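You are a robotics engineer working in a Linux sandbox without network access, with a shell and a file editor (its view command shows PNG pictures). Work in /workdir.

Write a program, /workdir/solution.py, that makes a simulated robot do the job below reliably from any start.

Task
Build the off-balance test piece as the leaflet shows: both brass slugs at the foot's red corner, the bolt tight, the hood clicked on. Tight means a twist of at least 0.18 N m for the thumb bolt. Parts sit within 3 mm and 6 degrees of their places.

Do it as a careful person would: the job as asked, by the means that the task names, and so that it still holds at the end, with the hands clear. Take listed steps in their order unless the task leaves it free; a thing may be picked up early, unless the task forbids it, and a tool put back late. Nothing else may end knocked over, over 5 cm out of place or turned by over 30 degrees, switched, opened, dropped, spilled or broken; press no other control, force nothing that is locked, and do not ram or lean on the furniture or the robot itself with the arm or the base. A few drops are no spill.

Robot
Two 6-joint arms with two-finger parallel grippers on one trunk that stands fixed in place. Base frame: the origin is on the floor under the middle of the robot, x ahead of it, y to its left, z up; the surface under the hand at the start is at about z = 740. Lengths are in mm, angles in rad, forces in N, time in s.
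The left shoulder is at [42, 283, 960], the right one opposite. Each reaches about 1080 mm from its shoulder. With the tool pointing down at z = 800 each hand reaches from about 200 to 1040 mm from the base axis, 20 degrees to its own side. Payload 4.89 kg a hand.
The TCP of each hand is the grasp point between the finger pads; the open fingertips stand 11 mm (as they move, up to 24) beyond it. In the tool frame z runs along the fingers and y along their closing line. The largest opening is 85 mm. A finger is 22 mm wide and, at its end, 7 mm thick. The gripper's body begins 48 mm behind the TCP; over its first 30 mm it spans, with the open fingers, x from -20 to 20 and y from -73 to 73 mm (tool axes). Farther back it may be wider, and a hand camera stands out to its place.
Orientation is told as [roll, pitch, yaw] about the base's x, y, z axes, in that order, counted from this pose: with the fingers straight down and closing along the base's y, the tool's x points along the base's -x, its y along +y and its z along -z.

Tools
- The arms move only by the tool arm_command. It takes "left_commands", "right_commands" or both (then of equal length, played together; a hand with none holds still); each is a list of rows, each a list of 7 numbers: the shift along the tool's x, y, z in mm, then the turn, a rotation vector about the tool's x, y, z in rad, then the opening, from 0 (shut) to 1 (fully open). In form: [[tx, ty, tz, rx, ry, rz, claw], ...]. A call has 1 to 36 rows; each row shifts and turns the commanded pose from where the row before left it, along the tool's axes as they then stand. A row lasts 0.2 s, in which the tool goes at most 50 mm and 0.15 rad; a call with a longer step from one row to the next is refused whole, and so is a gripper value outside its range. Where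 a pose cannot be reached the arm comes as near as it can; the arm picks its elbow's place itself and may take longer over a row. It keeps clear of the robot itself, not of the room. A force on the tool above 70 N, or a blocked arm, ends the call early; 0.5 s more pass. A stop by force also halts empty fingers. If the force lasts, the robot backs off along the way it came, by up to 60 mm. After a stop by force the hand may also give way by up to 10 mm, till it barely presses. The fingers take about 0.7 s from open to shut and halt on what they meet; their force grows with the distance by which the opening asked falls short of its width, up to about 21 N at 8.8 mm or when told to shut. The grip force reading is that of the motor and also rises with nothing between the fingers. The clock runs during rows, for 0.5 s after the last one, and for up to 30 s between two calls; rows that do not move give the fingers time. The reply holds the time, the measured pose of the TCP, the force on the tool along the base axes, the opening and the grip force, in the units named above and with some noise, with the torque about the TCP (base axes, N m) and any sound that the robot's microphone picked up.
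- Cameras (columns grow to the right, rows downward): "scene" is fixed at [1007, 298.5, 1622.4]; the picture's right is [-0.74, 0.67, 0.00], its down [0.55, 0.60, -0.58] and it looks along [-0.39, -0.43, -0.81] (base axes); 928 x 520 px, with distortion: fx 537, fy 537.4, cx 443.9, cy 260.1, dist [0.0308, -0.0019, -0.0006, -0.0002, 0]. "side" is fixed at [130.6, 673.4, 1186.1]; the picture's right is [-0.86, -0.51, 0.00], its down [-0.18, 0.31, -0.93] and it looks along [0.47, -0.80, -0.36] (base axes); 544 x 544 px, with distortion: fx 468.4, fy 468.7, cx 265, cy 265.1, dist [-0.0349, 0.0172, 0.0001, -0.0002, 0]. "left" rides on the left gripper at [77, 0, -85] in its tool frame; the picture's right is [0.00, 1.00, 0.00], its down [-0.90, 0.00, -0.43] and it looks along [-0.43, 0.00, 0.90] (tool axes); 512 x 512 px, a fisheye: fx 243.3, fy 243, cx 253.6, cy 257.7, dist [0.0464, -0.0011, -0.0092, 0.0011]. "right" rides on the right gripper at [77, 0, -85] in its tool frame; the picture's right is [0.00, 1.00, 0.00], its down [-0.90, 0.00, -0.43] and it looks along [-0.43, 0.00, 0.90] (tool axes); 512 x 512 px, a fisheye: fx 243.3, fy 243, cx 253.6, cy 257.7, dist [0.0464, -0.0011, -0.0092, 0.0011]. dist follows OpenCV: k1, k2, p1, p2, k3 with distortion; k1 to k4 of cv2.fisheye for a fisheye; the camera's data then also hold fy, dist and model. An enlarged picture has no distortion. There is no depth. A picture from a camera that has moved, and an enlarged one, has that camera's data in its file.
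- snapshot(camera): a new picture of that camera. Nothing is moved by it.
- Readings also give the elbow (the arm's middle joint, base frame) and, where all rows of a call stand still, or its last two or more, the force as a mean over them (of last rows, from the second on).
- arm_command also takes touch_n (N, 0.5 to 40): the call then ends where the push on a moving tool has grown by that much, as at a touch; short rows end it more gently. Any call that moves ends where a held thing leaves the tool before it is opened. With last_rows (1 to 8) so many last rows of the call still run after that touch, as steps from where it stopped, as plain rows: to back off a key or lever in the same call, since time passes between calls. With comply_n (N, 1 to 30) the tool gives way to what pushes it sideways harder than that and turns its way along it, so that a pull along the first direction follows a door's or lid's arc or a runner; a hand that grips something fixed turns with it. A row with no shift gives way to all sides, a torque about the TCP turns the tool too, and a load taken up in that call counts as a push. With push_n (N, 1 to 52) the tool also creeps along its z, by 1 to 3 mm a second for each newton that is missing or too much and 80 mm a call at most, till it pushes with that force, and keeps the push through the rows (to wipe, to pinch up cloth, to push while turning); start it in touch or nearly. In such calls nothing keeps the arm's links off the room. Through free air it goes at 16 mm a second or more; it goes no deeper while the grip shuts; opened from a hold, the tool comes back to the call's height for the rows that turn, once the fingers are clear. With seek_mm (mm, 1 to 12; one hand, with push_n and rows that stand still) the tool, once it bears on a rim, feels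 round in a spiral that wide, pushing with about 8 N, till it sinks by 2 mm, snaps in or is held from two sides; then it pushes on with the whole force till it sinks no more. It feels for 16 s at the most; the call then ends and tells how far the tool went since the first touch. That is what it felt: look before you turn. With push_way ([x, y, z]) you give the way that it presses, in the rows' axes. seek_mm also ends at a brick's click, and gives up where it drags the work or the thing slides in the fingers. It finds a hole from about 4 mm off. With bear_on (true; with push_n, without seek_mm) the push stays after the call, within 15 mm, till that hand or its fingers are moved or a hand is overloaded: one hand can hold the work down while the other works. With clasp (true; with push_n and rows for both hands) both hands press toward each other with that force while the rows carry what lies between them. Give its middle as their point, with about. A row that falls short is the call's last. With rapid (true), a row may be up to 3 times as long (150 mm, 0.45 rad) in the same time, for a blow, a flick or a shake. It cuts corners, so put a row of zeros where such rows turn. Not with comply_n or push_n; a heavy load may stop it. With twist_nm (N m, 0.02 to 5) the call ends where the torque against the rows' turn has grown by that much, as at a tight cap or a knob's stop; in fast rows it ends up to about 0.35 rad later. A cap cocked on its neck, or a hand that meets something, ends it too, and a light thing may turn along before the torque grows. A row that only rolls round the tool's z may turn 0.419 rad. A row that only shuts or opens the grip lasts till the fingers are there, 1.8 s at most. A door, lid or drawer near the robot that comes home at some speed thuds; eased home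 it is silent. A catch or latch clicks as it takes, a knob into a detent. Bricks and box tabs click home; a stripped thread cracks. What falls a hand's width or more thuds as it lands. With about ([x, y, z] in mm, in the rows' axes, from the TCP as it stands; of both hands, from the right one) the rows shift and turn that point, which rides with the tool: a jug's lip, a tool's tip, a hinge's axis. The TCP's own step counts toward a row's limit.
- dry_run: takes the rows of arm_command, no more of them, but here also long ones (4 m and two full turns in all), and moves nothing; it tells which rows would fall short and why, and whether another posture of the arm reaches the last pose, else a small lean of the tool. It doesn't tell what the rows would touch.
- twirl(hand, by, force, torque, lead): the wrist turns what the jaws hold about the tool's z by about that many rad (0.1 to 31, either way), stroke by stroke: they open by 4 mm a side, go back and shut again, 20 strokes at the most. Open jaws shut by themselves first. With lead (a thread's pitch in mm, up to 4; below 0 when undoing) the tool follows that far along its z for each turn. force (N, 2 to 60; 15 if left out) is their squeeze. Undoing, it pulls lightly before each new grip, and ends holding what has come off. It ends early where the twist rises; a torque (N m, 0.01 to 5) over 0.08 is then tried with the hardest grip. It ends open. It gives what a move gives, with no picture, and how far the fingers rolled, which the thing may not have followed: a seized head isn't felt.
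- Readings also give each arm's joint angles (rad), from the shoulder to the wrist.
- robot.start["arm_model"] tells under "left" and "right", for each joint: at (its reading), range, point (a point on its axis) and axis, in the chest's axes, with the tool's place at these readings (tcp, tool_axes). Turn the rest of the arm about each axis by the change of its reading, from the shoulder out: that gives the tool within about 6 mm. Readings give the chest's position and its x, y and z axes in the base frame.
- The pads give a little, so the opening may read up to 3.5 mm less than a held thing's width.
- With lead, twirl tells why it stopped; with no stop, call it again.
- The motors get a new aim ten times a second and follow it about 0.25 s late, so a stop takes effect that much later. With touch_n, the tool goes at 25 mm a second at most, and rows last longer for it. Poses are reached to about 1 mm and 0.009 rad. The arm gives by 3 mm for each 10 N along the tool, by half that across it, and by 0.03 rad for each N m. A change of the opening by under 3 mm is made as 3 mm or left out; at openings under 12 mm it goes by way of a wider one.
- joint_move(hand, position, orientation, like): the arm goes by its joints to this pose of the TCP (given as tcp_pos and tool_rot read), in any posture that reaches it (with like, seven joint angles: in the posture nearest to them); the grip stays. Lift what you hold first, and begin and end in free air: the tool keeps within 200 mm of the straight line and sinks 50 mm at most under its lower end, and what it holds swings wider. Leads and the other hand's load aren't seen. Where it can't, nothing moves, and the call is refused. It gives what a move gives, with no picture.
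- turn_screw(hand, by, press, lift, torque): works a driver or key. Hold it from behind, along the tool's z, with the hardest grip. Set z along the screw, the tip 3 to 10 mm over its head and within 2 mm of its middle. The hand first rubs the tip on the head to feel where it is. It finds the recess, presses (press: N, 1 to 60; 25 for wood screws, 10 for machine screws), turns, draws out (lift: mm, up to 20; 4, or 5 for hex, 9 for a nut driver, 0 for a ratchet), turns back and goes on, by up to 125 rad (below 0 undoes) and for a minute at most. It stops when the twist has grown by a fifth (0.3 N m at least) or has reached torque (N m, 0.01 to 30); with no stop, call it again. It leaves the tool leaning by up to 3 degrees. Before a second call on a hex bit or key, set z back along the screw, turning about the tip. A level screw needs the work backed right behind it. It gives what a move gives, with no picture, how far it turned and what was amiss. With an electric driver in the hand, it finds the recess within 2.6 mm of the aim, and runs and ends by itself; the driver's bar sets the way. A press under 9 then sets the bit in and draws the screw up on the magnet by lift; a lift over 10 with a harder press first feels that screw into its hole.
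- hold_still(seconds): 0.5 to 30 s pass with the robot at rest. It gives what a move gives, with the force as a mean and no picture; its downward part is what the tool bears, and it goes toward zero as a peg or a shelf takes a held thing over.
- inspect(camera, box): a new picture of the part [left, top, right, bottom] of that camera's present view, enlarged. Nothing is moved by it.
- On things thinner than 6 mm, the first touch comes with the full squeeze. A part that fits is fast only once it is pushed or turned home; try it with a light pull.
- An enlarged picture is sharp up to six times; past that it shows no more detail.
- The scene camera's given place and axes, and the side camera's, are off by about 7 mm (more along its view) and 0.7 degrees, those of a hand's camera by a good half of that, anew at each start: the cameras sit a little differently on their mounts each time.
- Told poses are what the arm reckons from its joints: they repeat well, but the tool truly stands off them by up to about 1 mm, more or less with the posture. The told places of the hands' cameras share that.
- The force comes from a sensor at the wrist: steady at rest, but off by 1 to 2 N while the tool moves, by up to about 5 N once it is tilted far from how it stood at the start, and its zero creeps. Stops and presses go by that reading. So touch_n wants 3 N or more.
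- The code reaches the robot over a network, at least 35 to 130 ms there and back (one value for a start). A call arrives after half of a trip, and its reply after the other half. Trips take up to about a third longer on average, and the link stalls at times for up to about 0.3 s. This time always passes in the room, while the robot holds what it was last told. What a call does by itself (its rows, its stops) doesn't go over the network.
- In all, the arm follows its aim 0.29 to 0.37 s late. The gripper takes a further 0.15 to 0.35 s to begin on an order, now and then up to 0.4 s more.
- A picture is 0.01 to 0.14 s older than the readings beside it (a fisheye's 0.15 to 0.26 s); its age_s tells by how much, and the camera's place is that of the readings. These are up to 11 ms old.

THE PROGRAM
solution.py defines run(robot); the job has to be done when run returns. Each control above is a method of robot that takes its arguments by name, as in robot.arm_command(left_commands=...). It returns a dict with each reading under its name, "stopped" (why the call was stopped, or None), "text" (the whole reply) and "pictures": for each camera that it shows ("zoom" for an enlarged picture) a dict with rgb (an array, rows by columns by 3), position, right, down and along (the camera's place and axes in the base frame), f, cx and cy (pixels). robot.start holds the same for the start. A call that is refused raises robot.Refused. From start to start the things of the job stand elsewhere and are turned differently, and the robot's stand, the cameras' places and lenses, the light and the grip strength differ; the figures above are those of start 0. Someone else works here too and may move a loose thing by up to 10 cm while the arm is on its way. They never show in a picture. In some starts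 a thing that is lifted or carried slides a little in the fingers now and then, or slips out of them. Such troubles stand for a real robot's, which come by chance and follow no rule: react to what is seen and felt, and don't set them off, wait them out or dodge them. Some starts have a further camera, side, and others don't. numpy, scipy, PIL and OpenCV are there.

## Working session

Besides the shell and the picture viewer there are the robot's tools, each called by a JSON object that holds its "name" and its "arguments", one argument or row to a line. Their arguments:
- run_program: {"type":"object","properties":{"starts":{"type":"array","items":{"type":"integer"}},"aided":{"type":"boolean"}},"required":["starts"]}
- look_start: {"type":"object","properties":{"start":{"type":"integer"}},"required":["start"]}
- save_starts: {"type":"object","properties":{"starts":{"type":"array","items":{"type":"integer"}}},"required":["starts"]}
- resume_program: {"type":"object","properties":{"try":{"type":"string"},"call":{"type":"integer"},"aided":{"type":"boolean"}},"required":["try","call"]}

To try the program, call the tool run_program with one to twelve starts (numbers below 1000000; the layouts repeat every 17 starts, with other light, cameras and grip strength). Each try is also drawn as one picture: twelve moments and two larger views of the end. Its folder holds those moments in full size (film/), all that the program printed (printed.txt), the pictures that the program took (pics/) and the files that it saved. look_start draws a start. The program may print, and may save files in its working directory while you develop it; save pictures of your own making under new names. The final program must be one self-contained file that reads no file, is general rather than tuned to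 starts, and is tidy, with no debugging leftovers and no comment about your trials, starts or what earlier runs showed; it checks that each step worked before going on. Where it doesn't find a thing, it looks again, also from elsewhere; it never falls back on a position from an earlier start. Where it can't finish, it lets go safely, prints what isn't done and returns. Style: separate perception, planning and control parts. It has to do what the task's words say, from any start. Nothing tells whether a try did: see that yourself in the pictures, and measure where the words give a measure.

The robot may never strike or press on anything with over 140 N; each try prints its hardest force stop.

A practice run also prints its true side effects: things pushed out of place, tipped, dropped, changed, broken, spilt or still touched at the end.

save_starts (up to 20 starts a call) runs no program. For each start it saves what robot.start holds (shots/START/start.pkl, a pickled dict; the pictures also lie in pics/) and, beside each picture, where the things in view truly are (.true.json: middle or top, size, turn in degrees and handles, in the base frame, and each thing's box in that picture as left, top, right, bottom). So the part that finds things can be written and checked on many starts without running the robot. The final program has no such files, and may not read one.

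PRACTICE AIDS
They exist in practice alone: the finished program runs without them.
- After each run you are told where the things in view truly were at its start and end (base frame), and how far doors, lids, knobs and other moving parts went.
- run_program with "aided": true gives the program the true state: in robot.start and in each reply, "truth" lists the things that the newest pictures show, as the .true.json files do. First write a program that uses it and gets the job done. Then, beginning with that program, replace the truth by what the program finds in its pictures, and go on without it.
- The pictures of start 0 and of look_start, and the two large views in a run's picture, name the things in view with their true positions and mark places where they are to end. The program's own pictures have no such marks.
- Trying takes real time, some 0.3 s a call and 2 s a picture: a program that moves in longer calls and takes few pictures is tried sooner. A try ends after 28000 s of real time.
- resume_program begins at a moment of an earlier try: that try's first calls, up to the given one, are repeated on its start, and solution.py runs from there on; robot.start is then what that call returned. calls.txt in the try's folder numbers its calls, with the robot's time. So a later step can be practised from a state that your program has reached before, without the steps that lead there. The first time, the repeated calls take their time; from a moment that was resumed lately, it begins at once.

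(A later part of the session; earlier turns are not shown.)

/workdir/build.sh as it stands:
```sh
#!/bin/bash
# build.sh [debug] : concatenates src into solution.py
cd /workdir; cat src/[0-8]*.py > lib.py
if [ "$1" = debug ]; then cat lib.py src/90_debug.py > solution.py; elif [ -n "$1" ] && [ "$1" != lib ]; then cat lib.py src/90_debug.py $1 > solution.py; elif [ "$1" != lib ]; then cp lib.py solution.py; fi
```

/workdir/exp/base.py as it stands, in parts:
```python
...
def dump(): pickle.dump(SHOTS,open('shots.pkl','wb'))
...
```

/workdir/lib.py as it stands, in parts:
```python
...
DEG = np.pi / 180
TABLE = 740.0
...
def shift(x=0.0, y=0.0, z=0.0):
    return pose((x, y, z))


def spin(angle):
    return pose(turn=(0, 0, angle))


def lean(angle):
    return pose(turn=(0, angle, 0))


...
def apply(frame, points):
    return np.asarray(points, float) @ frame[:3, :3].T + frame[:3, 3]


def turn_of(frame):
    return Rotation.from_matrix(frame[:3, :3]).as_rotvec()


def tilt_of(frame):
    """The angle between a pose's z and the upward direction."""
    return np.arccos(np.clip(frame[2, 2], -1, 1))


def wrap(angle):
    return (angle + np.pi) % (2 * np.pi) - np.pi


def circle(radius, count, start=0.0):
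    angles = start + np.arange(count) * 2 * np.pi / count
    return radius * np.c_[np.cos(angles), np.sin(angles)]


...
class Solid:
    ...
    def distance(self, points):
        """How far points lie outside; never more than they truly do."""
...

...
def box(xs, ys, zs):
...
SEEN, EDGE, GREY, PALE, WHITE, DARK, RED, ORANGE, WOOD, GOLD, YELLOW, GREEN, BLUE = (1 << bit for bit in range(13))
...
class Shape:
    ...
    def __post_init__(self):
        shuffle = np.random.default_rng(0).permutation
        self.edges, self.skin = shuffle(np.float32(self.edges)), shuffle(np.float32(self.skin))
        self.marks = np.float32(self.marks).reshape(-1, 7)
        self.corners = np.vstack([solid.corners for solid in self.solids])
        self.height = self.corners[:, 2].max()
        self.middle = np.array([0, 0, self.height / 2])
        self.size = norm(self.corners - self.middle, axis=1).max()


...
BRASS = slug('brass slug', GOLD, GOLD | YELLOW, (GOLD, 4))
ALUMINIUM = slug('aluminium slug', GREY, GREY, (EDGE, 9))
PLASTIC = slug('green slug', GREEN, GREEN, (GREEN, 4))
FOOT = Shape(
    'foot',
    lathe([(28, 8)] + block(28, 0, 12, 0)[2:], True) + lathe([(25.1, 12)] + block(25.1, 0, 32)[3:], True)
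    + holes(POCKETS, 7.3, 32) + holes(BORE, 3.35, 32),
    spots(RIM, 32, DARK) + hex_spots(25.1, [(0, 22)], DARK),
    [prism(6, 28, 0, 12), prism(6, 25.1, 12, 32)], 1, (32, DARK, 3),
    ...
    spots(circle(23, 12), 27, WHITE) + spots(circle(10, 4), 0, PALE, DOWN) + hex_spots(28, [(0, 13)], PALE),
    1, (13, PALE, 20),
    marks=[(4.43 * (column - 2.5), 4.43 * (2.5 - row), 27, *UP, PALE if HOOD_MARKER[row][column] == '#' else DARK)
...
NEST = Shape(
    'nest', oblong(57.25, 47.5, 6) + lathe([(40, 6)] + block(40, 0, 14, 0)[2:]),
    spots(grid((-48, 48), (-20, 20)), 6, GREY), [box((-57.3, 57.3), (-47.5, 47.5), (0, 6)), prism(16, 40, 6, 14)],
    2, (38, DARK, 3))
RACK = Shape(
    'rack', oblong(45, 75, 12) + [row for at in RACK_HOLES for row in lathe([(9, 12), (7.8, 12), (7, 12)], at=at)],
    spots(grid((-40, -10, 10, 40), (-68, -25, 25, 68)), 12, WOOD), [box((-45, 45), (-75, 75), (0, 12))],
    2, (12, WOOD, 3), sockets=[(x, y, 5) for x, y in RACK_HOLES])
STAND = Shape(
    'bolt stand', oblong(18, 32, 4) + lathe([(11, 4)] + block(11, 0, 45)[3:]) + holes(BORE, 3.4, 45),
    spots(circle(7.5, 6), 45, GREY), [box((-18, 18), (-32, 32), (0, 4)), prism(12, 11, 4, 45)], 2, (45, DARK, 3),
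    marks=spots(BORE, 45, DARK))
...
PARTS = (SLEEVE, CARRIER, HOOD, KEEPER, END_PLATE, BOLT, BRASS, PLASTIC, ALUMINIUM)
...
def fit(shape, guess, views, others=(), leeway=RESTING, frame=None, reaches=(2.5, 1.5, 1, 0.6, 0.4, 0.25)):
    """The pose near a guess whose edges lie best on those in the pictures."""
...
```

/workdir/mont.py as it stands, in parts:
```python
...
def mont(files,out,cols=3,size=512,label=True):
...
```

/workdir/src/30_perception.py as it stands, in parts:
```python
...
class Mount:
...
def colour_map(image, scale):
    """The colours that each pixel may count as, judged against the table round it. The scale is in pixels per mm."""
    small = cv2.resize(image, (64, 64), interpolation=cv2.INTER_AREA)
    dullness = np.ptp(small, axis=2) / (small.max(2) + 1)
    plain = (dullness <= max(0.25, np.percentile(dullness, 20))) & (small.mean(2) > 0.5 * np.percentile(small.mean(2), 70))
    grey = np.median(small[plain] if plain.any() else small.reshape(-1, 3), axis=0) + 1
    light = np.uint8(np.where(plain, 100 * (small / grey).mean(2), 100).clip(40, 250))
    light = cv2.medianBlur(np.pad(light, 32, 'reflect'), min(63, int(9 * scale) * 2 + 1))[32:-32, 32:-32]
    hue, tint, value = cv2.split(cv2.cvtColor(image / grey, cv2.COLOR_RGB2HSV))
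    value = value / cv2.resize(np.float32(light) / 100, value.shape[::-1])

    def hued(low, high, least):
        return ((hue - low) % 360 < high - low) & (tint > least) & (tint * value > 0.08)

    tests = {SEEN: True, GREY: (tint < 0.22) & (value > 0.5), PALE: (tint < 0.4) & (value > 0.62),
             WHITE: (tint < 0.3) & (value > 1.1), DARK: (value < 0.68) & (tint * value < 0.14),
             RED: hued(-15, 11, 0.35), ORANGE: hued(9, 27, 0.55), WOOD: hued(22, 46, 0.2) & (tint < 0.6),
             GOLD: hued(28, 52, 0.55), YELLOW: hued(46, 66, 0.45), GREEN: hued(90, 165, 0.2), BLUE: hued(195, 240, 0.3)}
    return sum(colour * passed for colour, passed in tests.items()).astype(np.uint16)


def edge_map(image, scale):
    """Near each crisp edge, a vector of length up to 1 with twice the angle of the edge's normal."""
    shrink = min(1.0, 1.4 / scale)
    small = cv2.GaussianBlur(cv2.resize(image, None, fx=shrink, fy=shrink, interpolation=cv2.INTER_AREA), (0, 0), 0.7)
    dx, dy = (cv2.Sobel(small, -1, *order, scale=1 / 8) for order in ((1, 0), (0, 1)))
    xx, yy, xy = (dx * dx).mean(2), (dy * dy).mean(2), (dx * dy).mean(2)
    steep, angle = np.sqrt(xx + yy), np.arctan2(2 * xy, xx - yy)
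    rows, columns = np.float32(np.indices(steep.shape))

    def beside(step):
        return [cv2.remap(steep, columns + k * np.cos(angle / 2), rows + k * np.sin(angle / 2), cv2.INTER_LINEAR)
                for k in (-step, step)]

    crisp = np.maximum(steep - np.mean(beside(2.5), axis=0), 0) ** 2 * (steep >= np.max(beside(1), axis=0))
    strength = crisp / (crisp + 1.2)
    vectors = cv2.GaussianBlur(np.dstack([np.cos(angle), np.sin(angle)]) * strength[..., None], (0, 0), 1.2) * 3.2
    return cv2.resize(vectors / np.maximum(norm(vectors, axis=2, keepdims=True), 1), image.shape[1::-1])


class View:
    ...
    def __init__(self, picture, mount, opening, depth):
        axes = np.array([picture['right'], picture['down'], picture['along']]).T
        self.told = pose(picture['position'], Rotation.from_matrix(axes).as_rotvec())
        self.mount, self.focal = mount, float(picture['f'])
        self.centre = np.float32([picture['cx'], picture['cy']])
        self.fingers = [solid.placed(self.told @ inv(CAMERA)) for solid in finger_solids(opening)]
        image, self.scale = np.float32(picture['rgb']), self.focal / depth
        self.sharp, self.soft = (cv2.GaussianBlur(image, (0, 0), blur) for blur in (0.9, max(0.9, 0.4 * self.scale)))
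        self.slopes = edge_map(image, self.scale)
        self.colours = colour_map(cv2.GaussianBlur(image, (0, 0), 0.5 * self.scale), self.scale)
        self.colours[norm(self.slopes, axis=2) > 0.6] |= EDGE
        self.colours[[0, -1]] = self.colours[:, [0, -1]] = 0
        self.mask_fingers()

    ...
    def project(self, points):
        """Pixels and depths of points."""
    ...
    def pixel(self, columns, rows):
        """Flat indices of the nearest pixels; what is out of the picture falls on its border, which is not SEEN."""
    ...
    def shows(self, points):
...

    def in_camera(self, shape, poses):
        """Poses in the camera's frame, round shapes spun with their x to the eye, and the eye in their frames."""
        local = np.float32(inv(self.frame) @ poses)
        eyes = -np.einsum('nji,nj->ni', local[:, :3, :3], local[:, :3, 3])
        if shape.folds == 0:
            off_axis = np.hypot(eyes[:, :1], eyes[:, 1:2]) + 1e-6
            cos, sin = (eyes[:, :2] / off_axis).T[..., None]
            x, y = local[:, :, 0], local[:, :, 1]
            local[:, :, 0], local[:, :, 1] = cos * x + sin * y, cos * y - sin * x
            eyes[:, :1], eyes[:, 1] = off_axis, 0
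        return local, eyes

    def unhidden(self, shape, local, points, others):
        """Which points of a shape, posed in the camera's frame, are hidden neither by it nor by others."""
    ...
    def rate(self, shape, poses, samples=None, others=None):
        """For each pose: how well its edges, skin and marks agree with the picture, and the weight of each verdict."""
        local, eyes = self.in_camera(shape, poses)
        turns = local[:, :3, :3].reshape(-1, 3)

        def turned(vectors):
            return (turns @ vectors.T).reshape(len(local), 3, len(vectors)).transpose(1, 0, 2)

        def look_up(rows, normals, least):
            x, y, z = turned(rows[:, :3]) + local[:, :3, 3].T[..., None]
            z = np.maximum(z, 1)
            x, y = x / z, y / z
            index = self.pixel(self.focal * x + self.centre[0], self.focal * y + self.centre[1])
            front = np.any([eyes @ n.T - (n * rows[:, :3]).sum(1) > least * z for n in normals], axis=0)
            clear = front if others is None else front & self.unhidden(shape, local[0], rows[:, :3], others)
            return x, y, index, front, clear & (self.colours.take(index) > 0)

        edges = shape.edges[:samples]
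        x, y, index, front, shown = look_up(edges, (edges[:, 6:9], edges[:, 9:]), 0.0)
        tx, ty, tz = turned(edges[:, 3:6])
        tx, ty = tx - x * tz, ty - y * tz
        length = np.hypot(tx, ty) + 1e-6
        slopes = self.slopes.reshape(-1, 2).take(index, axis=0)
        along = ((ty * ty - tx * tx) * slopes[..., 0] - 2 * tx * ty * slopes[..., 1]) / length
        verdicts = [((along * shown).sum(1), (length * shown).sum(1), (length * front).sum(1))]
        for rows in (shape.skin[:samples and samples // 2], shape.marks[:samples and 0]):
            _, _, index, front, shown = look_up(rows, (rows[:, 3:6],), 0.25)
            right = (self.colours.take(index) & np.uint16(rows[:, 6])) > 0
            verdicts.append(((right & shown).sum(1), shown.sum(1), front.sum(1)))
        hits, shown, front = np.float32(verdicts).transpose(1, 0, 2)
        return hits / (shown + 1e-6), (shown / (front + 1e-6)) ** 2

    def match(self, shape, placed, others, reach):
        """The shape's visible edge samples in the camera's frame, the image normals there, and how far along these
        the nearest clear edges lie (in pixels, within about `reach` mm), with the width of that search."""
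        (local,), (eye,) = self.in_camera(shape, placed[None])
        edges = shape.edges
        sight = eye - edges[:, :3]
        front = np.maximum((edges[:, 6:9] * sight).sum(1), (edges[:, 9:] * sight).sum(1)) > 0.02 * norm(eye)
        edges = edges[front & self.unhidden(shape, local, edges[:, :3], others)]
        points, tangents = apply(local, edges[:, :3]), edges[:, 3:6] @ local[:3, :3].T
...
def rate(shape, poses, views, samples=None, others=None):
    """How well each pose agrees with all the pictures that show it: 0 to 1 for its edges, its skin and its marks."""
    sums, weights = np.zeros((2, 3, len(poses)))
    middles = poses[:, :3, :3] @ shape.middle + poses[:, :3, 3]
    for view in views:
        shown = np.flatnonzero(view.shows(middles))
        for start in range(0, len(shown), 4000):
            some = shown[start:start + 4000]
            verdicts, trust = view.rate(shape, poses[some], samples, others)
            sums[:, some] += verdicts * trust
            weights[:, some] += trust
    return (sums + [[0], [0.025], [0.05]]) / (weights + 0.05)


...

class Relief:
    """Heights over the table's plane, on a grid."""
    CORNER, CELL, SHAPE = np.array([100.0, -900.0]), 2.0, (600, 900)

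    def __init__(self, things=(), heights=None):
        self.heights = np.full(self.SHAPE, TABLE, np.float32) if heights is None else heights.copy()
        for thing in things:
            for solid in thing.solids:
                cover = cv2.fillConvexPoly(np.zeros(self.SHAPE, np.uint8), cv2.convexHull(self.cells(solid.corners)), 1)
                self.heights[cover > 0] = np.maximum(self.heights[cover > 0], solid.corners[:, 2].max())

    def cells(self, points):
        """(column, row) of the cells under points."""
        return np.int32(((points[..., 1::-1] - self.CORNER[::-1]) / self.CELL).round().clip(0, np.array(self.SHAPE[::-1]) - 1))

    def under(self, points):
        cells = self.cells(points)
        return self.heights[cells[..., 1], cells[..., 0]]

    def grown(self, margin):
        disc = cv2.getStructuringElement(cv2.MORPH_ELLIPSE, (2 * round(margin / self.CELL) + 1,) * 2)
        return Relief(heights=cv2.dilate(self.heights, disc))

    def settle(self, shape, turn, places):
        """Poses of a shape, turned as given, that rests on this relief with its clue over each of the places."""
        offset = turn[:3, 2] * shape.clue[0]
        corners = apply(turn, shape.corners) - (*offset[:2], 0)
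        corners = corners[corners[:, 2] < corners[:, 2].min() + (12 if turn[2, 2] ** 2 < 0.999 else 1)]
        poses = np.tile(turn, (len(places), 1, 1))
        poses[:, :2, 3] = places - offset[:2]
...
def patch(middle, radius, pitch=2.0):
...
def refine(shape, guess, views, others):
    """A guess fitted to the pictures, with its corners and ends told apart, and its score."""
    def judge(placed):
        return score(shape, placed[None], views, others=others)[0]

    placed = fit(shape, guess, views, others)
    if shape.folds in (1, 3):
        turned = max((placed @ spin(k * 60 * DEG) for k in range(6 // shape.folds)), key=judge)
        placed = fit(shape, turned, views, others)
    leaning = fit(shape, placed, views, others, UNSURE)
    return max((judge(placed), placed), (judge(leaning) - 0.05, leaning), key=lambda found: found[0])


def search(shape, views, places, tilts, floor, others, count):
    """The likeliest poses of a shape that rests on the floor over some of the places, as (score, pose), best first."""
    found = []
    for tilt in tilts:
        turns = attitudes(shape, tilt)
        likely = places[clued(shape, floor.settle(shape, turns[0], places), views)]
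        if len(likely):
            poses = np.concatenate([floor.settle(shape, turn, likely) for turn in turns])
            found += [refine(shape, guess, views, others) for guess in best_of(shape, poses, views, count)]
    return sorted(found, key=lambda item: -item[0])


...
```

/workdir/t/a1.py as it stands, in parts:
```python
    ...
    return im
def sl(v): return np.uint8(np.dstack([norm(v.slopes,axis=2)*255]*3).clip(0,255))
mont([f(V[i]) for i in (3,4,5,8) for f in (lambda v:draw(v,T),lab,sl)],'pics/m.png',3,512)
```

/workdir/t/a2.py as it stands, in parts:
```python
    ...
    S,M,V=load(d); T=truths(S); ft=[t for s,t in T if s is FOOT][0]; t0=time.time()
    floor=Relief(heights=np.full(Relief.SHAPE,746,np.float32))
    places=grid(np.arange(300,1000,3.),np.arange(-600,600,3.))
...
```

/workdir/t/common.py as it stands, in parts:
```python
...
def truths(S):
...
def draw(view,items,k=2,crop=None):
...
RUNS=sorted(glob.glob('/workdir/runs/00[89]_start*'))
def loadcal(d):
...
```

```bash
tail -n +6 /tmp/bash_jobs.1000/1c2c1798a4f8/stdout
```

```text
  MISSED 18 aluminium slug
  off 19 bolt 0.46 2.3 mm 1.0 deg [ 605.17 -362.02  748.77]
  off 19 aluminium slug 0.44 2.5 mm 1.8 deg [665.43 -34.41 753.93]
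  off 20 bolt 0.52 1.9 mm 1.2 deg [ 590.77 -149.7   748.77]
  off 20 green slug 0.42 1.6 mm 89.4 deg [576.44  24.3  747.25]
  MISSED 20 aluminium slug
  off 29 carrier 0.51 2.1 mm 0.2 deg [ 748.49 -157.04  758.3 ]
  off 29 keeper 0.61 2.6 mm 1.1 deg [780.29 116.71 749.37]
  off 29 bolt 0.45 2.9 mm 3.0 deg [ 703.98 -249.09  751.35]
  off 29 brass slug 0.55 2.0 mm 0.0 deg [647.62 -53.89 756.  ]
  off 29 green slug 0.58 2.3 mm 1.6 deg [562.98  24.21 745.11]
  off 29 aluminium slug 0.49 2.0 mm 0.0 deg [716.15   5.96 756.  ]
  off 31 bolt 0.48 3.8 mm 2.8 deg [ 918.94 -342.57  748.77]
  off 31 green slug 0.40 1.9 mm 0.0 deg [728.87  -1.55 761.  ]
  MISSED 31 aluminium slug
  off 21 aluminium slug 0.56 3.0 mm 0.4 deg [547.07 250.4  753.32]
  MISSED 21 aluminium slug
  MISSED 22 aluminium slug
  off 24 sleeve 0.68 1.8 mm 1.0 deg [ 580.29 -445.65  781.3 ]
  off 24 hood 0.64 2.1 mm 1.8 deg [ 417.73 -262.43  755.16]
  off 24 bolt 0.45 2.9 mm 0.9 deg [ 662.94 -237.96  748.77]
  off 24 aluminium slug 0.47 2.2 mm 0.0 deg [837.85 -14.9  756.  ]
  off 25 bolt 0.50 1.5 mm 88.6 deg [ 817.22 -243.3   748.77]
  MISSED 25 aluminium slug
  MISSED 26 aluminium slug
  MISSED 27 brass slug
  off 27 aluminium slug 0.50 1.8 mm 0.0 deg [600.3 118.4 756. ]
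  MISSED 27 aluminium slug
  off 30 bolt 0.50 2.2 mm 2.5 deg [ 653.01 -301.64  748.77]
  MISSED 30 aluminium slug
  off 32 brass slug 0.39 1.8 mm 0.5 deg [407.76 102.22 757.12]
  MISSED 32 aluminium slug
  MISSED 33 aluminium slug
  off 46 bolt 0.50 1.8 mm 3.5 deg [ 702.3  -246.93  752.75]
time 47.673054695129395
nest                   n  18 score min 0.66 med 0.70 max 0.74  err med 0.00 max 0.00 ang max 0.0
rack                   n  18 score min 0.69 med 0.79 max 0.86  err med 0.00 max 0.00 ang max 0.0
rack false             n  36 score min 0.22 med 0.29 max 0.37  err med 0.00 max 0.00 ang max 0.0
bolt stand             n  18 score min 0.50 med 0.66 max 0.71  err med 0.00 max 0.00 ang max 0.0
bolt stand false       n  36 score min 0.07 med 0.16 max 0.37  err med 0.00 max 0.00 ang max 0.0
sleeve                 n  18 score min 0.56 med 0.69 max 0.76  err med 0.89 max 1.82 ang max 2.7
carrier                n  18 score min 0.48 med 0.60 max 0.70  err med 0.86 max 2.10 ang max 1.2
hood                   n  18 score min 0.60 med 0.73 max 0.81  err med 0.65 max 2.13 ang max 1.8
hood false             n  26 score min 0.00 med 0.13 max 0.22  err med 0.00 max 0.00 ang max 0.0
keeper                 n  18 score min 0.50 med 0.61 max 0.64  err med 1.13 max 2.63 ang max 1.1
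keeper false           n  36 score min 0.03 med 0.13 max 0.23  err med 0.00 max 0.00 ang max 0.0
end plate              n  18 score min 0.51 med 0.62 max 0.68  err med 0.78 max 1.45 ang max 1.2
bolt                   n  18 score min 0.42 med 0.48 max 0.57  err med 1.38 max 3.77 ang max 88.6
brass slug             n  35 score min 0.23 med 0.55 max 0.74  err med 0.81 max 1.99 ang max 1.3
brass slug false       n  97 score min 0.00 med 0.12 max 0.36  err med 0.00 max 0.00 ang max 0.0
green slug             n  36 score min 0.40 med 0.66 max 0.75  err med 0.86 max 2.27 ang max 89.4
green slug false       n  49 score min 0.01 med 0.08 max 0.17  err med 0.00 max 0.00 ang max 0.0
aluminium slug         n  25 score min 0.28 med 0.51 max 0.62  err med 1.17 max 2.95 ang max 1.8
aluminium slug false   n 119 score min 0.00 med 0.36 max 0.60  err med 0.00 max 0.00 ang max 0.0
end plate false        n  24 score min 0.05 med 0.09 max 0.19  err med 0.00 max 0.00 ang max 0.0
carrier false          n   9 score min 0.04 med 0.09 max 0.11  err med 0.00 max 0.00 ang max 0.0
sleeve false           n   3 score min 0.18 med 0.21 max 0.30  err med 0.00 max 0.00 ang max 0.0
bolt false             n   1 score min 0.22 med 0.22 max 0.22  err med 0.00 max 0.00 ang max 0.0
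```

```bash
cd /workdir && export OMP_NUM_THREADS=1; cat > t/a4.py <<'E'
from common import *
import colorsys
st={}; ims=[]
for d in RUNS:
    S,M,V,f=loadcal(d); T=truths(S); V=[v for v in V if v.tag=='survey']
    for sh,t in T:
        if sh in (ALUMINIUM,BRASS) and t[2,3]>743:
            vs=[v for v in V if v.shows(apply(t,sh.middle)[None])[0]]
            p=fit(sh,t,vs); r=rate(sh,p[None],vs,others=[box((0,2000),(-900,900),(700,752))])[:,0]
            print(d[-2:],sh.name[:3],r[:2],end=' | ')
            if len(ims)<48:
                vs=(vs*4)[:4]
                ims+=[cv2.resize(draw(v,[],1,(apply(t,sh.middle),48)),None,fx=4,fy=4,interpolation=cv2.INTER_CUBIC) for v in vs]
mont(ims,'pics/m.png',8,192)
E
python t/a4.py
```

```text
18 bra [0.61 0.89] | 18 alu [0.48 0.47] | 20 alu [0.4  0.47] | 20 bra [0.47 0.94] | 23 alu [0.53 0.53] | 23 bra [0.64 0.94] | 31 alu [0.44 0.53] | 21 alu [0.44 0.28] | 22 alu [0.49 0.39] | 25 alu [0.48 0.4 ] | 25 bra [0.59 0.94] | 26 alu [0.48 0.41] | 26 bra [0.54 0.94] | 27 alu [0.46 0.4 ] | 30 alu [0.48 0.35] | 32 alu [0.48 0.36] | 32 bra [0.59 0.9 ] | 
```

View /workdir/pics/m.png

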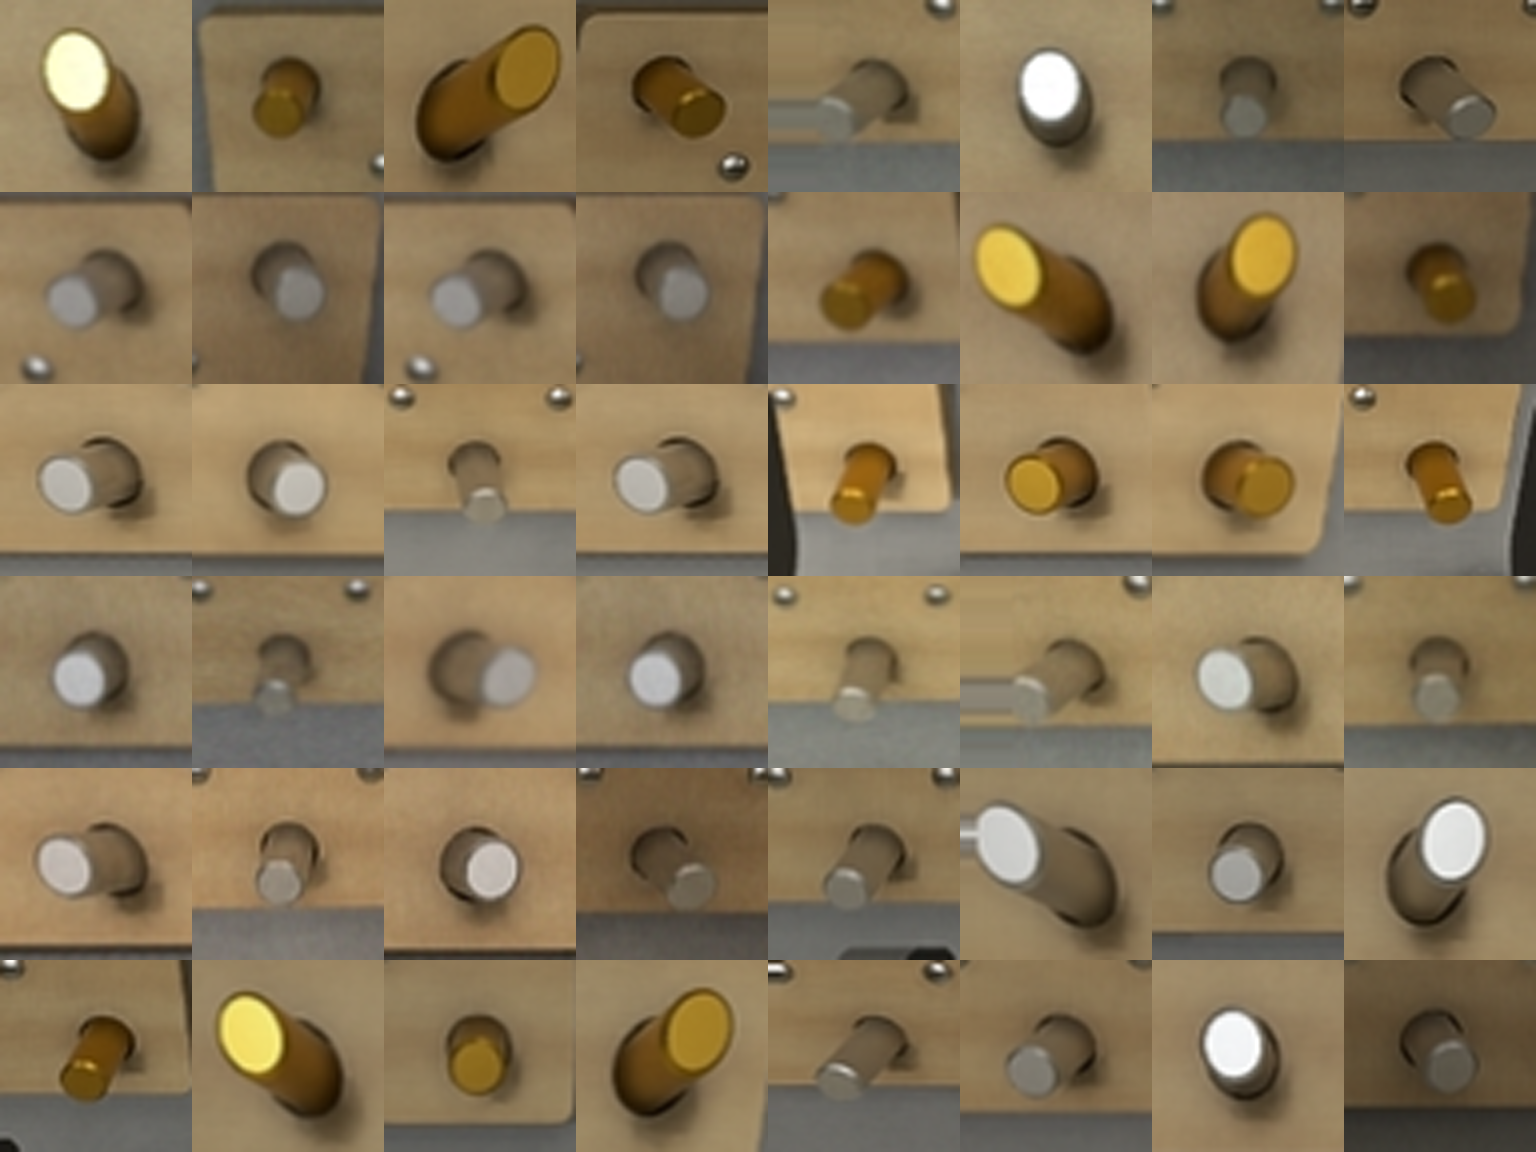

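```bash
cd /workdir && export OMP_NUM_THREADS=1; python - <<'E'
p='src/30_perception.py'; s=open(p).read()
a=s.index("        local, eyes = self.in_camera(shape, poses)\n        turns"); b=s.index("    def match(")
s=s[:a]+'''        local, eyes = self.in_camera(shape, poses)
        axes = np.ascontiguousarray(local[:, :3].transpose(1, 2, 0))

        def look_up(rows, normals, least):
            x, y, z = rows[:, :3] @ axes[:, :3] + axes[:, 3:]
            z = np.maximum(z, 1)
            x, y = x / z, y / z
            index = self.pixel(self.focal * x + self.centre[0], self.focal * y + self.centre[1])
            colours = self.colours.take(index)
            front = np.any([n @ eyes.T - (n * rows[:, :3]).sum(1)[:, None] > least * z for n in normals], axis=0)
            shown = front & (colours > 0)
            if others is not None:
                shown &= self.unhidden(shape, local[0], rows[:, :3], others)[:, None]
            return x, y, index, colours, front, shown

        edges = shape.edges[:samples]
        x, y, index, _, front, shown = look_up(edges, (edges[:, 6:9], edges[:, 9:]), 0.0)
        tx, ty, tz = edges[:, 3:6] @ axes[:, :3]
        tx, ty = tx - x * tz, ty - y * tz
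        length = np.sqrt(tx * tx + ty * ty) + 1e-6
        along = ((ty * ty - tx * tx) * self.slopes[0].take(index) - 2 * tx * ty * self.slopes[1].take(index)) / length
        verdicts = [((along * shown).sum(0), (length * shown).sum(0), (length * front).sum(0))]
        for rows in (shape.skin[:samples and samples // 2], shape.marks[:samples and 0]):
            *_, colours, front, shown = look_up(rows, (rows[:, 3:6],), 0.25)
            verdicts.append((((colours & np.uint16(rows[:, 6:]) > 0) & shown).sum(0), shown.sum(0), front.sum(0)))
        hits, shown, front = np.float32(verdicts).transpose(1, 0, 2)
        return hits / (shown + 1e-6), (shown / (front + 1e-6)) ** 2

'''+s[b:]
s=s.replace("""    return cv2.resize(vectors / np.maximum(norm(vectors, axis=2, keepdims=True), 1), image.shape[1::-1])""","""    return cv2.split(cv2.resize(vectors / np.maximum(norm(vectors, axis=2, keepdims=True), 1), image.shape[1::-1]))""")
s=s.replace("self.colours[norm(self.slopes, axis=2) > 0.6] |= EDGE","self.colours[np.hypot(*self.slopes) > 0.6] |= EDGE")
s=s.replace("4000","1500")
s=s.replace("YELLOW: hued(46, 66, 0.45), GREEN","YELLOW: hued(46, 66, np.where(value > 1.7, 0.15, 0.45)),\n             GREEN")
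s=s.replace("    return (sums + [[0], [0.025], [0.05]]) / (weights + 0.05)","    return (sums + [[0], [0.025], [0.05]]) / (weights + [[0.05 * min(len(views), 6)], [0.05], [0.05]])")
s=s.replace('''    if shape.folds in (1, 3):
        turned = max((placed @ spin(k * 60 * DEG) for k in range(6 // shape.folds)), key=judge)
        placed = fit(shape, turned, views, others)
''','''    if shape.folds in (1, 3, 6):
        ends = [placed] + [placed @ shape.flip] * (180 in shape.odd_tilts and not shape.reversible)
        turned = max((end @ spin(k * 60 * DEG) for end in ends for k in range(6 // shape.folds)), key=judge)
        placed = fit(shape, turned, views, others)
''')
a=s.index("class Relief:"); b=s.index("    def cells(")
s=s[:a]+'''class Relief:
    """Heights on a grid over the bench."""
    CORNER, CELL, SHAPE = np.array([100.0, -900.0]), 2.0, (600, 900)

    def __init__(self, heights=TABLE):
        self.heights = np.zeros(self.SHAPE, np.float32) + np.float32(heights)

    @classmethod
    def places(cls, mask):
        return np.argwhere(mask) * cls.CELL + cls.CORNER

    def add(self, things, with_sockets=False):
        for thing in things:
            for solid in thing.solids:
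                cover = cv2.fillConvexPoly(np.zeros(self.SHAPE, np.uint8), cv2.convexHull(self.cells(solid.corners)), 1)
                np.maximum(self.heights, solid.corners[:, 2].max(), out=self.heights, where=cover > 0)
            for socket in thing.shape.sockets if with_sockets else ():
                floor = apply(thing.pose, socket)
                cv2.circle(self.heights, self.cells(floor).tolist(), 5, floor[2], -1)
        return self

'''+s[b:]
s=s.replace('''        disc = cv2.getStructuringElement(cv2.MORPH_ELLIPSE, (2 * round(margin / self.CELL) + 1,) * 2)
        return Relief(heights=cv2.dilate(self.heights, disc))''','''        disc = cv2.getStructuringElement(cv2.MORPH_ELLIPSE, (2 * round(margin / self.CELL) + 1,) * 2)
        return Relief(cv2.dilate(self.heights, disc))''')
s=s.replace('''    def in_camera(self''','''    def bare_table(self):
        """The pixels of the largest stretch of plain grey."""
        edges = cv2.dilate(self.colours & EDGE, np.ones((3, 3)))
        _, labels, stats, _ = cv2.connectedComponentsWithStats(np.uint8((self.colours & GREY > 0) & (edges == 0)), None, 4)
        return labels == 1 + stats[1:, cv2.CC_STAT_AREA].argmax() if len(stats) > 1 else labels > 0

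    def in_camera(self''')
s=s.replace("def search(shape, views, places, tilts, floor, others, count):","def search(shape, views, places, tilts, floor, others=(), count=1):")
s+='''
def widened(mask, margin):
    """A mask over the bench's grid, grown by a margin, or shrunk by a negative one."""
    if margin < 0:
        return ~widened(~mask, -margin)
    return cv2.distanceTransform(np.uint8(~mask), cv2.DIST_L2, 5) * Relief.CELL <= margin


@dataclass(eq=False)
class Thing:
    shape: Shape
    pose: np.ndarray
    loose: bool = True

    @property
    def solids(self):
        return [solid.placed(self.pose) for solid in self.shape.solids]

    @property
    def middle(self):
        return apply(self.pose, self.shape.middle)

    def overlaps(self, other):
        points = apply(self.pose, 0.6 * (np.vstack([self.shape.corners, self.shape.middle]) - self.shape.middle)
                       + self.shape.middle)
        return any(solid.distance(points).min() < -2 for solid in other.solids)


class Bench:
    """What stands where: the known things, the bare table, and clutter, which is whatever else hides the table."""
    CONVINCING = 0.28

    def __init__(self):
        self.things, self.disproved = [], []
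        self.bare = np.zeros(Relief.SHAPE, bool)
        self.clutter = Relief()

    def loose(self, shape):
        return [thing for thing in self.things if thing.loose and thing.shape is shape]

    def solids(self, without=None):
        return [solid for thing in self.things if thing is not without for solid in thing.solids]

    def floor(self):
        """What a loose thing can rest on."""
        return Relief().add([thing for thing in self.things if not thing.loose], with_sockets=True)

    def skyline(self, without=None):
        return Relief(self.clutter.heights).add([thing for thing in self.things if thing is not without])

    def disprove(self, thing):
        self.things.remove(thing)
        self.disproved.append(thing)

    def map_table(self, views):
        points = np.c_[Relief.places(np.ones(Relief.SHAPE)), np.full(self.bare.size, TABLE)]
        bare, hidden = np.zeros((2, self.bare.size), bool)
        for view in views:
            index = view.pixel(*view.project(points)[0].T)
            bare |= view.bare_table().take(index)
            hidden |= view.colours.take(index) > 0
        self.bare = bare.reshape(Relief.SHAPE) | self.bare & ~hidden.reshape(Relief.SHAPE)

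    def table_top(self):
        """The bare table together with the gaps that things on it leave."""
        return widened(widened(self.bare, 85), -83)

    def map_clutter(self):
        """Takes clutter to rise steeply from its rim, as the leaflet does, and to go on behind the table."""
        area = np.zeros(Relief.SHAPE, np.uint8)
        cv2.fillConvexPoly(area, cv2.convexHull(cv2.findNonZero(np.uint8(self.bare))), 1)
        area = widened(np.maximum.accumulate(area, axis=0) > 0, -20)
        known = widened(Relief().add(self.things).heights > TABLE, 10)
        rest = area & ~known & ~widened(self.bare, 2)
        rest = widened(widened(rest, -11), 13)
        inward = cv2.distanceTransform(np.uint8(rest), cv2.DIST_L2, 5) * Relief.CELL
        self.clutter = Relief(TABLE + rest * np.minimum(20 + 2.2 * inward, 280))

    def add_missing(self, shape, views, area, tilts):
        missing = shape.count - sum(thing.shape is shape for thing in self.things)
        if missing <= 0:
            return
        places = Relief.places(area)
        if shape.size > 60:
            places = places[(places % 4 == 0).all(1)]
        found = []
        for rating, placed in search(shape, views, places, tilts, self.floor(), self.solids(), missing + 4):
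            thing = Thing(shape, placed, loose=shape in PARTS)
            doubts = sum(old.shape is shape and norm(old.middle - thing.middle) < 8 for old in self.disproved)
            found.append((rating - 0.12 * doubts, thing))
        for rating, thing in sorted(found, key=lambda item: -item[0]):
            rivals = [other for other in self.things if other.loose or not other.shape.sockets or shape.folds]
            if missing and rating > self.CONVINCING and not any(thing.overlaps(other) for other in rivals):
                self.things.append(thing)
                missing -= 1

    def take_stock(self, views, fallen=()):
        """Checks the loose things that the pictures show, and looks for those that are missing."""
        self.map_table(views)
        for thing in [thing for thing in self.things if thing.loose]:
            showing = [view for view in views if view.shows(thing.middle[None])[0]]
            if showing:
                rating, thing.pose = refine(thing.shape, thing.pose, showing, self.solids(thing))
                if rating < self.CONVINCING:
                    self.things.remove(thing)
        for shape in (RACK, STAND) + PARTS:
            area = self.table_top() & ~widened(Relief().add([t for t in self.things if t.loose]).heights > TABLE, -2)
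            self.add_missing(shape, views, area, shape.tilts + shape.odd_tilts * (shape in fallen))
        self.map_clutter()

'''
open(p,'w').write(s)
p='src/20_models.py'; s=open(p).read()
s=s.replace("'aluminium slug', GREY, GREY, (EDGE, 9))","'aluminium slug', GREY | WOOD | DARK, GREY, (EDGE, 8))")
s=s.replace("1, (13, PALE, 20),","1, (13, WHITE, 14),")
s=s.replace("""        self.size = norm""","""        self.flip = shift(z=self.height) @ lean(np.pi)
        self.size = norm""")
open(p,'w').write(s)
E
sed -i 's/Relief(heights=np.full(Relief.SHAPE,746,np.float32))/Relief(746)/' t/a2.py; sed -i 's/norm(v.slopes,axis=2)/np.hypot(*v.slopes)/' t/a1.py
./build.sh lib; cat > t/a3.py <<'E'
from common import *
import lib
rows={}; orig=lib.search; last={}
def spy(shape,*a,**k):
    t=time.time(); r=orig(shape,*a,**k); last[shape]=(r,time.time()-t); return r
lib.search=spy
ims=[]; maps=[]
for d in RUNS[int(sys.argv[1]):int(sys.argv[2])]:
    S,M,V,f=loadcal(d); T=truths(S); V=[v for v in V if v.tag=='survey']; t0=time.time()
    b=Bench(); b.things=[Thing(NEST,search(NEST,V,patch(f[:3,3],1),(0,),Relief())[0][1],False),Thing(FOOT,f,False)]
    b.take_stock(V); dt=time.time()-t0
    for sh,t in T:
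        if sh is not FOOT and not any(x.shape is sh and norm(x.middle-apply(t,sh.middle))<6 for x in b.things): print('MISSED',d[-2:],sh.name,t[:3,3])
    for sh in PARTS:
        for s,p in last[sh][0]:
            m=apply(p,sh.middle); e=min(norm(apply(t,sh.middle)-m) for k,t in T if k is sh)
            ok=not any(Thing(sh,p).overlaps(x) for x in b.things if x.shape is not sh and (x.loose or not x.shape.sockets or sh.folds))
            if e>14 and ok:
                rows.setdefault(sh.name+' false',[]).append((s,0))
                if s>.26 and len(ims)<24:
                    print('  false',d[-2:],sh.name,'%.2f'%s,m,'tilt %.0f'%(tilt_of(p)/DEG)); vs=([v for v in V if v.shows(m[None])[0]]*2)[:2]; ims+=[draw(v,[(sh,p)],3,(m,70)) for v in vs]
        for x in b.things:
            if x.shape is sh:
                tt=min((t for k,t in T if k is sh),key=lambda t:norm(apply(t,sh.middle)-x.middle))
                if sh.folds and not sh.reversible and (tilt_of(x.pose)>.1 or abs(wrap(sh.folds*turn_of(inv(tt)@x.pose)[2]))/sh.folds>.1): print('  TURNED',d[-2:],sh.name)
                rows.setdefault(sh.name,[]).append((max(s for s,p in last[sh][0] if p is x.pose),norm(apply(tt,sh.middle)-x.middle)))
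    h=b.skyline().heights; im=cv2.applyColorMap(np.uint8(((h-740)*2+(h>740)*40).clip(0,255)),cv2.COLORMAP_JET); im[(h<=740)&b.bare]=128; maps.append(im[::-1,::-1].copy())
    pickle.dump((b.bare,[(t.shape.name,t.pose,t.loose) for t in b.things]),open('t/bench%s.pkl'%d[-2:],'wb'))
print('time %.1f'%dt,{k.name[:6]:round(v[1],1) for k,v in last.items()})
for k,v in rows.items():
    v=np.array(v); print('%-22s n %3d score min %.2f med %.2f max %.2f  err med %.2f max %.2f'%(k,len(v),v[:,0].min(),np.median(v[:,0]),v[:,0].max(),np.median(v[:,1]),v[:,1].max()))
mont(maps,'pics/map%s.png'%sys.argv[1],3,600)
if ims: mont(ims,'pics/false%s.png'%sys.argv[1],8,210)
E
python t/a3.py 0 9 > t/o1.txt 2>&1 & python t/a3.py 9 18 > t/o2.txt 2>&1; wait; cat t/o1.txt t/o2.txt
```

```text
  false 18 aluminium slug 0.27 [ 723.27 -243.23  751.25] tilt 90
  false 18 aluminium slug 0.26 [ 898.01 -101.74  747.25] tilt 90
  false 19 end plate 0.31 [ 537.89 -149.3   788.4 ] tilt 180
  false 19 aluminium slug 0.33 [ 525.37 -150.93  785.25] tilt 90
  false 19 aluminium slug 0.32 [ 502.7  -110.39  753.25] tilt 90
  false 19 aluminium slug 0.30 [1055.75 -423.89  747.25] tilt 90
  false 19 aluminium slug 0.30 [ 546.56 -135.82  785.25] tilt 90
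  false 19 aluminium slug 0.29 [ 535.01 -136.14  785.25] tilt 90
  false 19 aluminium slug 0.26 [ 847.45 -381.82  747.25] tilt 90
  false 19 aluminium slug 0.26 [ 534.   -163.43  794.3 ] tilt 4
  false 20 aluminium slug 0.30 [501.82 -14.87 757.62] tilt 90
  false 20 aluminium slug 0.28 [502.19 -81.36 757.62] tilt 90
time 29.8 {'rack': 1.8, 'bolt s': 1.3, 'sleeve': 1.7, 'carrie': 3.0, 'hood': 2.8, 'keeper': 2.8, 'end pl': 3.4, 'bolt': 2.1, 'brass ': 2.3, 'green ': 2.9, 'alumin': 5.0}
sleeve                 n   9 score min 0.51 med 0.60 max 0.66  err med 0.94 max 1.79
carrier                n   9 score min 0.45 med 0.54 max 0.62  err med 0.91 max 2.10
hood                   n   9 score min 0.50 med 0.63 max 0.72  err med 0.67 max 1.10
keeper false           n  33 score min 0.04 med 0.07 max 0.12  err med 0.00 max 0.00
keeper                 n   9 score min 0.46 med 0.55 max 0.58  err med 1.42 max 2.63
end plate false        n  13 score min 0.07 med 0.13 max 0.31  err med 0.00 max 0.00
end plate              n   9 score min 0.45 med 0.55 max 0.58  err med 0.93 max 1.45
bolt false             n  12 score min 0.07 med 0.12 max 0.18  err med 0.00 max 0.00
bolt                   n   9 score min 0.41 med 0.44 max 0.52  err med 1.95 max 3.77
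brass slug false       n  19 score min -0.00 med 0.04 max 0.08  err med 0.00 max 0.00
brass slug             n  18 score min 0.39 med 0.52 max 0.71  err med 1.03 max 1.99
green slug             n  18 score min 0.36 med 0.60 max 0.70  err med 1.00 max 2.27
aluminium slug false   n  85 score min 0.16 med 0.26 max 0.38  err med 0.00 max 0.00
aluminium slug         n  18 score min 0.33 med 0.47 max 0.55  err med 1.00 max 2.95
green slug false       n  14 score min 0.01 med 0.02 max 0.04  err med 0.00 max 0.00
sleeve false           n   5 score min 0.08 med 0.16 max 0.22  err med 0.00 max 0.00
carrier false          n   2 score min 0.04 med 0.07 max 0.09  err med 0.00 max 0.00
  false 25 aluminium slug 0.31 [517.53 653.41 747.25] tilt 90
  false 25 aluminium slug 0.30 [626.87 653.21 747.25] tilt 90
  false 25 aluminium slug 0.30 [550.41 653.27 747.25] tilt 90
  false 25 aluminium slug 0.28 [619.08 653.17 747.25] tilt 90
  false 25 aluminium slug 0.27 [503.35 652.97 747.25] tilt 90
  false 25 aluminium slug 0.26 [604.54 653.17 747.25] tilt 90
  false 26 aluminium slug 0.31 [ 271.16 -336.31  747.25] tilt 90
  false 26 aluminium slug 0.27 [1086.17  215.71  747.25] tilt 90
  false 26 aluminium slug 0.27 [1086.69  215.34  756.  ] tilt 0
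  false 27 aluminium slug 0.26 [ 822.96 -339.8   751.25] tilt 90
  false 28 aluminium slug 0.29 [262.31 337.   747.25] tilt 90
  false 28 aluminium slug 0.27 [960.77 203.57 747.25] tilt 90
time 28.0 {'rack': 1.8, 'bolt s': 1.6, 'sleeve': 2.0, 'carrie': 2.9, 'hood': 2.2, 'keeper': 2.8, 'end pl': 2.5, 'bolt': 2.4, 'brass ': 2.4, 'green ': 2.3, 'alumin': 4.4}
sleeve false           n   2 score min 0.17 med 0.17 max 0.18  err med 0.00 max 0.00
sleeve                 n   9 score min 0.57 med 0.64 max 0.71  err med 0.74 max 1.46
carrier                n   9 score min 0.45 med 0.56 max 0.66  err med 0.71 max 0.96
hood false             n   1 score min 0.09 med 0.09 max 0.09  err med 0.00 max 0.00
hood                   n   9 score min 0.57 med 0.66 max 0.72  err med 0.41 max 1.33
keeper false           n  29 score min 0.03 med 0.07 max 0.12  err med 0.00 max 0.00
keeper                 n   9 score min 0.52 med 0.57 max 0.61  err med 1.05 max 1.65
end plate false        n  11 score min 0.08 med 0.18 max 0.23  err med 0.00 max 0.00
end plate              n   9 score min 0.52 med 0.59 max 0.62  err med 0.59 max 1.31
bolt false             n   7 score min 0.10 med 0.15 max 0.18  err med 0.00 max 0.00
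bolt                   n   9 score min 0.40 med 0.47 max 0.55  err med 1.17 max 2.18
brass slug false       n  21 score min 0.00 med 0.04 max 0.13  err med 0.00 max 0.00
brass slug             n  18 score min 0.29 med 0.53 max 0.63  err med 0.78 max 1.91
green slug             n  18 score min 0.41 med 0.63 max 0.68  err med 0.74 max 1.38
aluminium slug false   n  87 score min 0.11 med 0.23 max 0.31  err med 0.00 max 0.00
aluminium slug         n  18 score min 0.41 med 0.48 max 0.53  err med 0.85 max 1.89
carrier false          n  11 score min 0.04 med 0.10 max 0.11  err med 0.00 max 0.00
green slug false       n   9 score min 0.01 med 0.03 max 0.13  err med 0.00 max 0.00
```

```bash
cd /workdir && python -c "
import cv2,numpy as np
a=cv2.imread('pics/false0.png');b=cv2.imread('pics/false9.png');c=cv2.imread('pics/map9.png');c=cv2.resize(c,None,fx=1680/c.shape[1],fy=1680/c.shape[1])
cv2.imwrite('pics/m.png',np.vstack([a,c]))"
```

```text
(no output)
```

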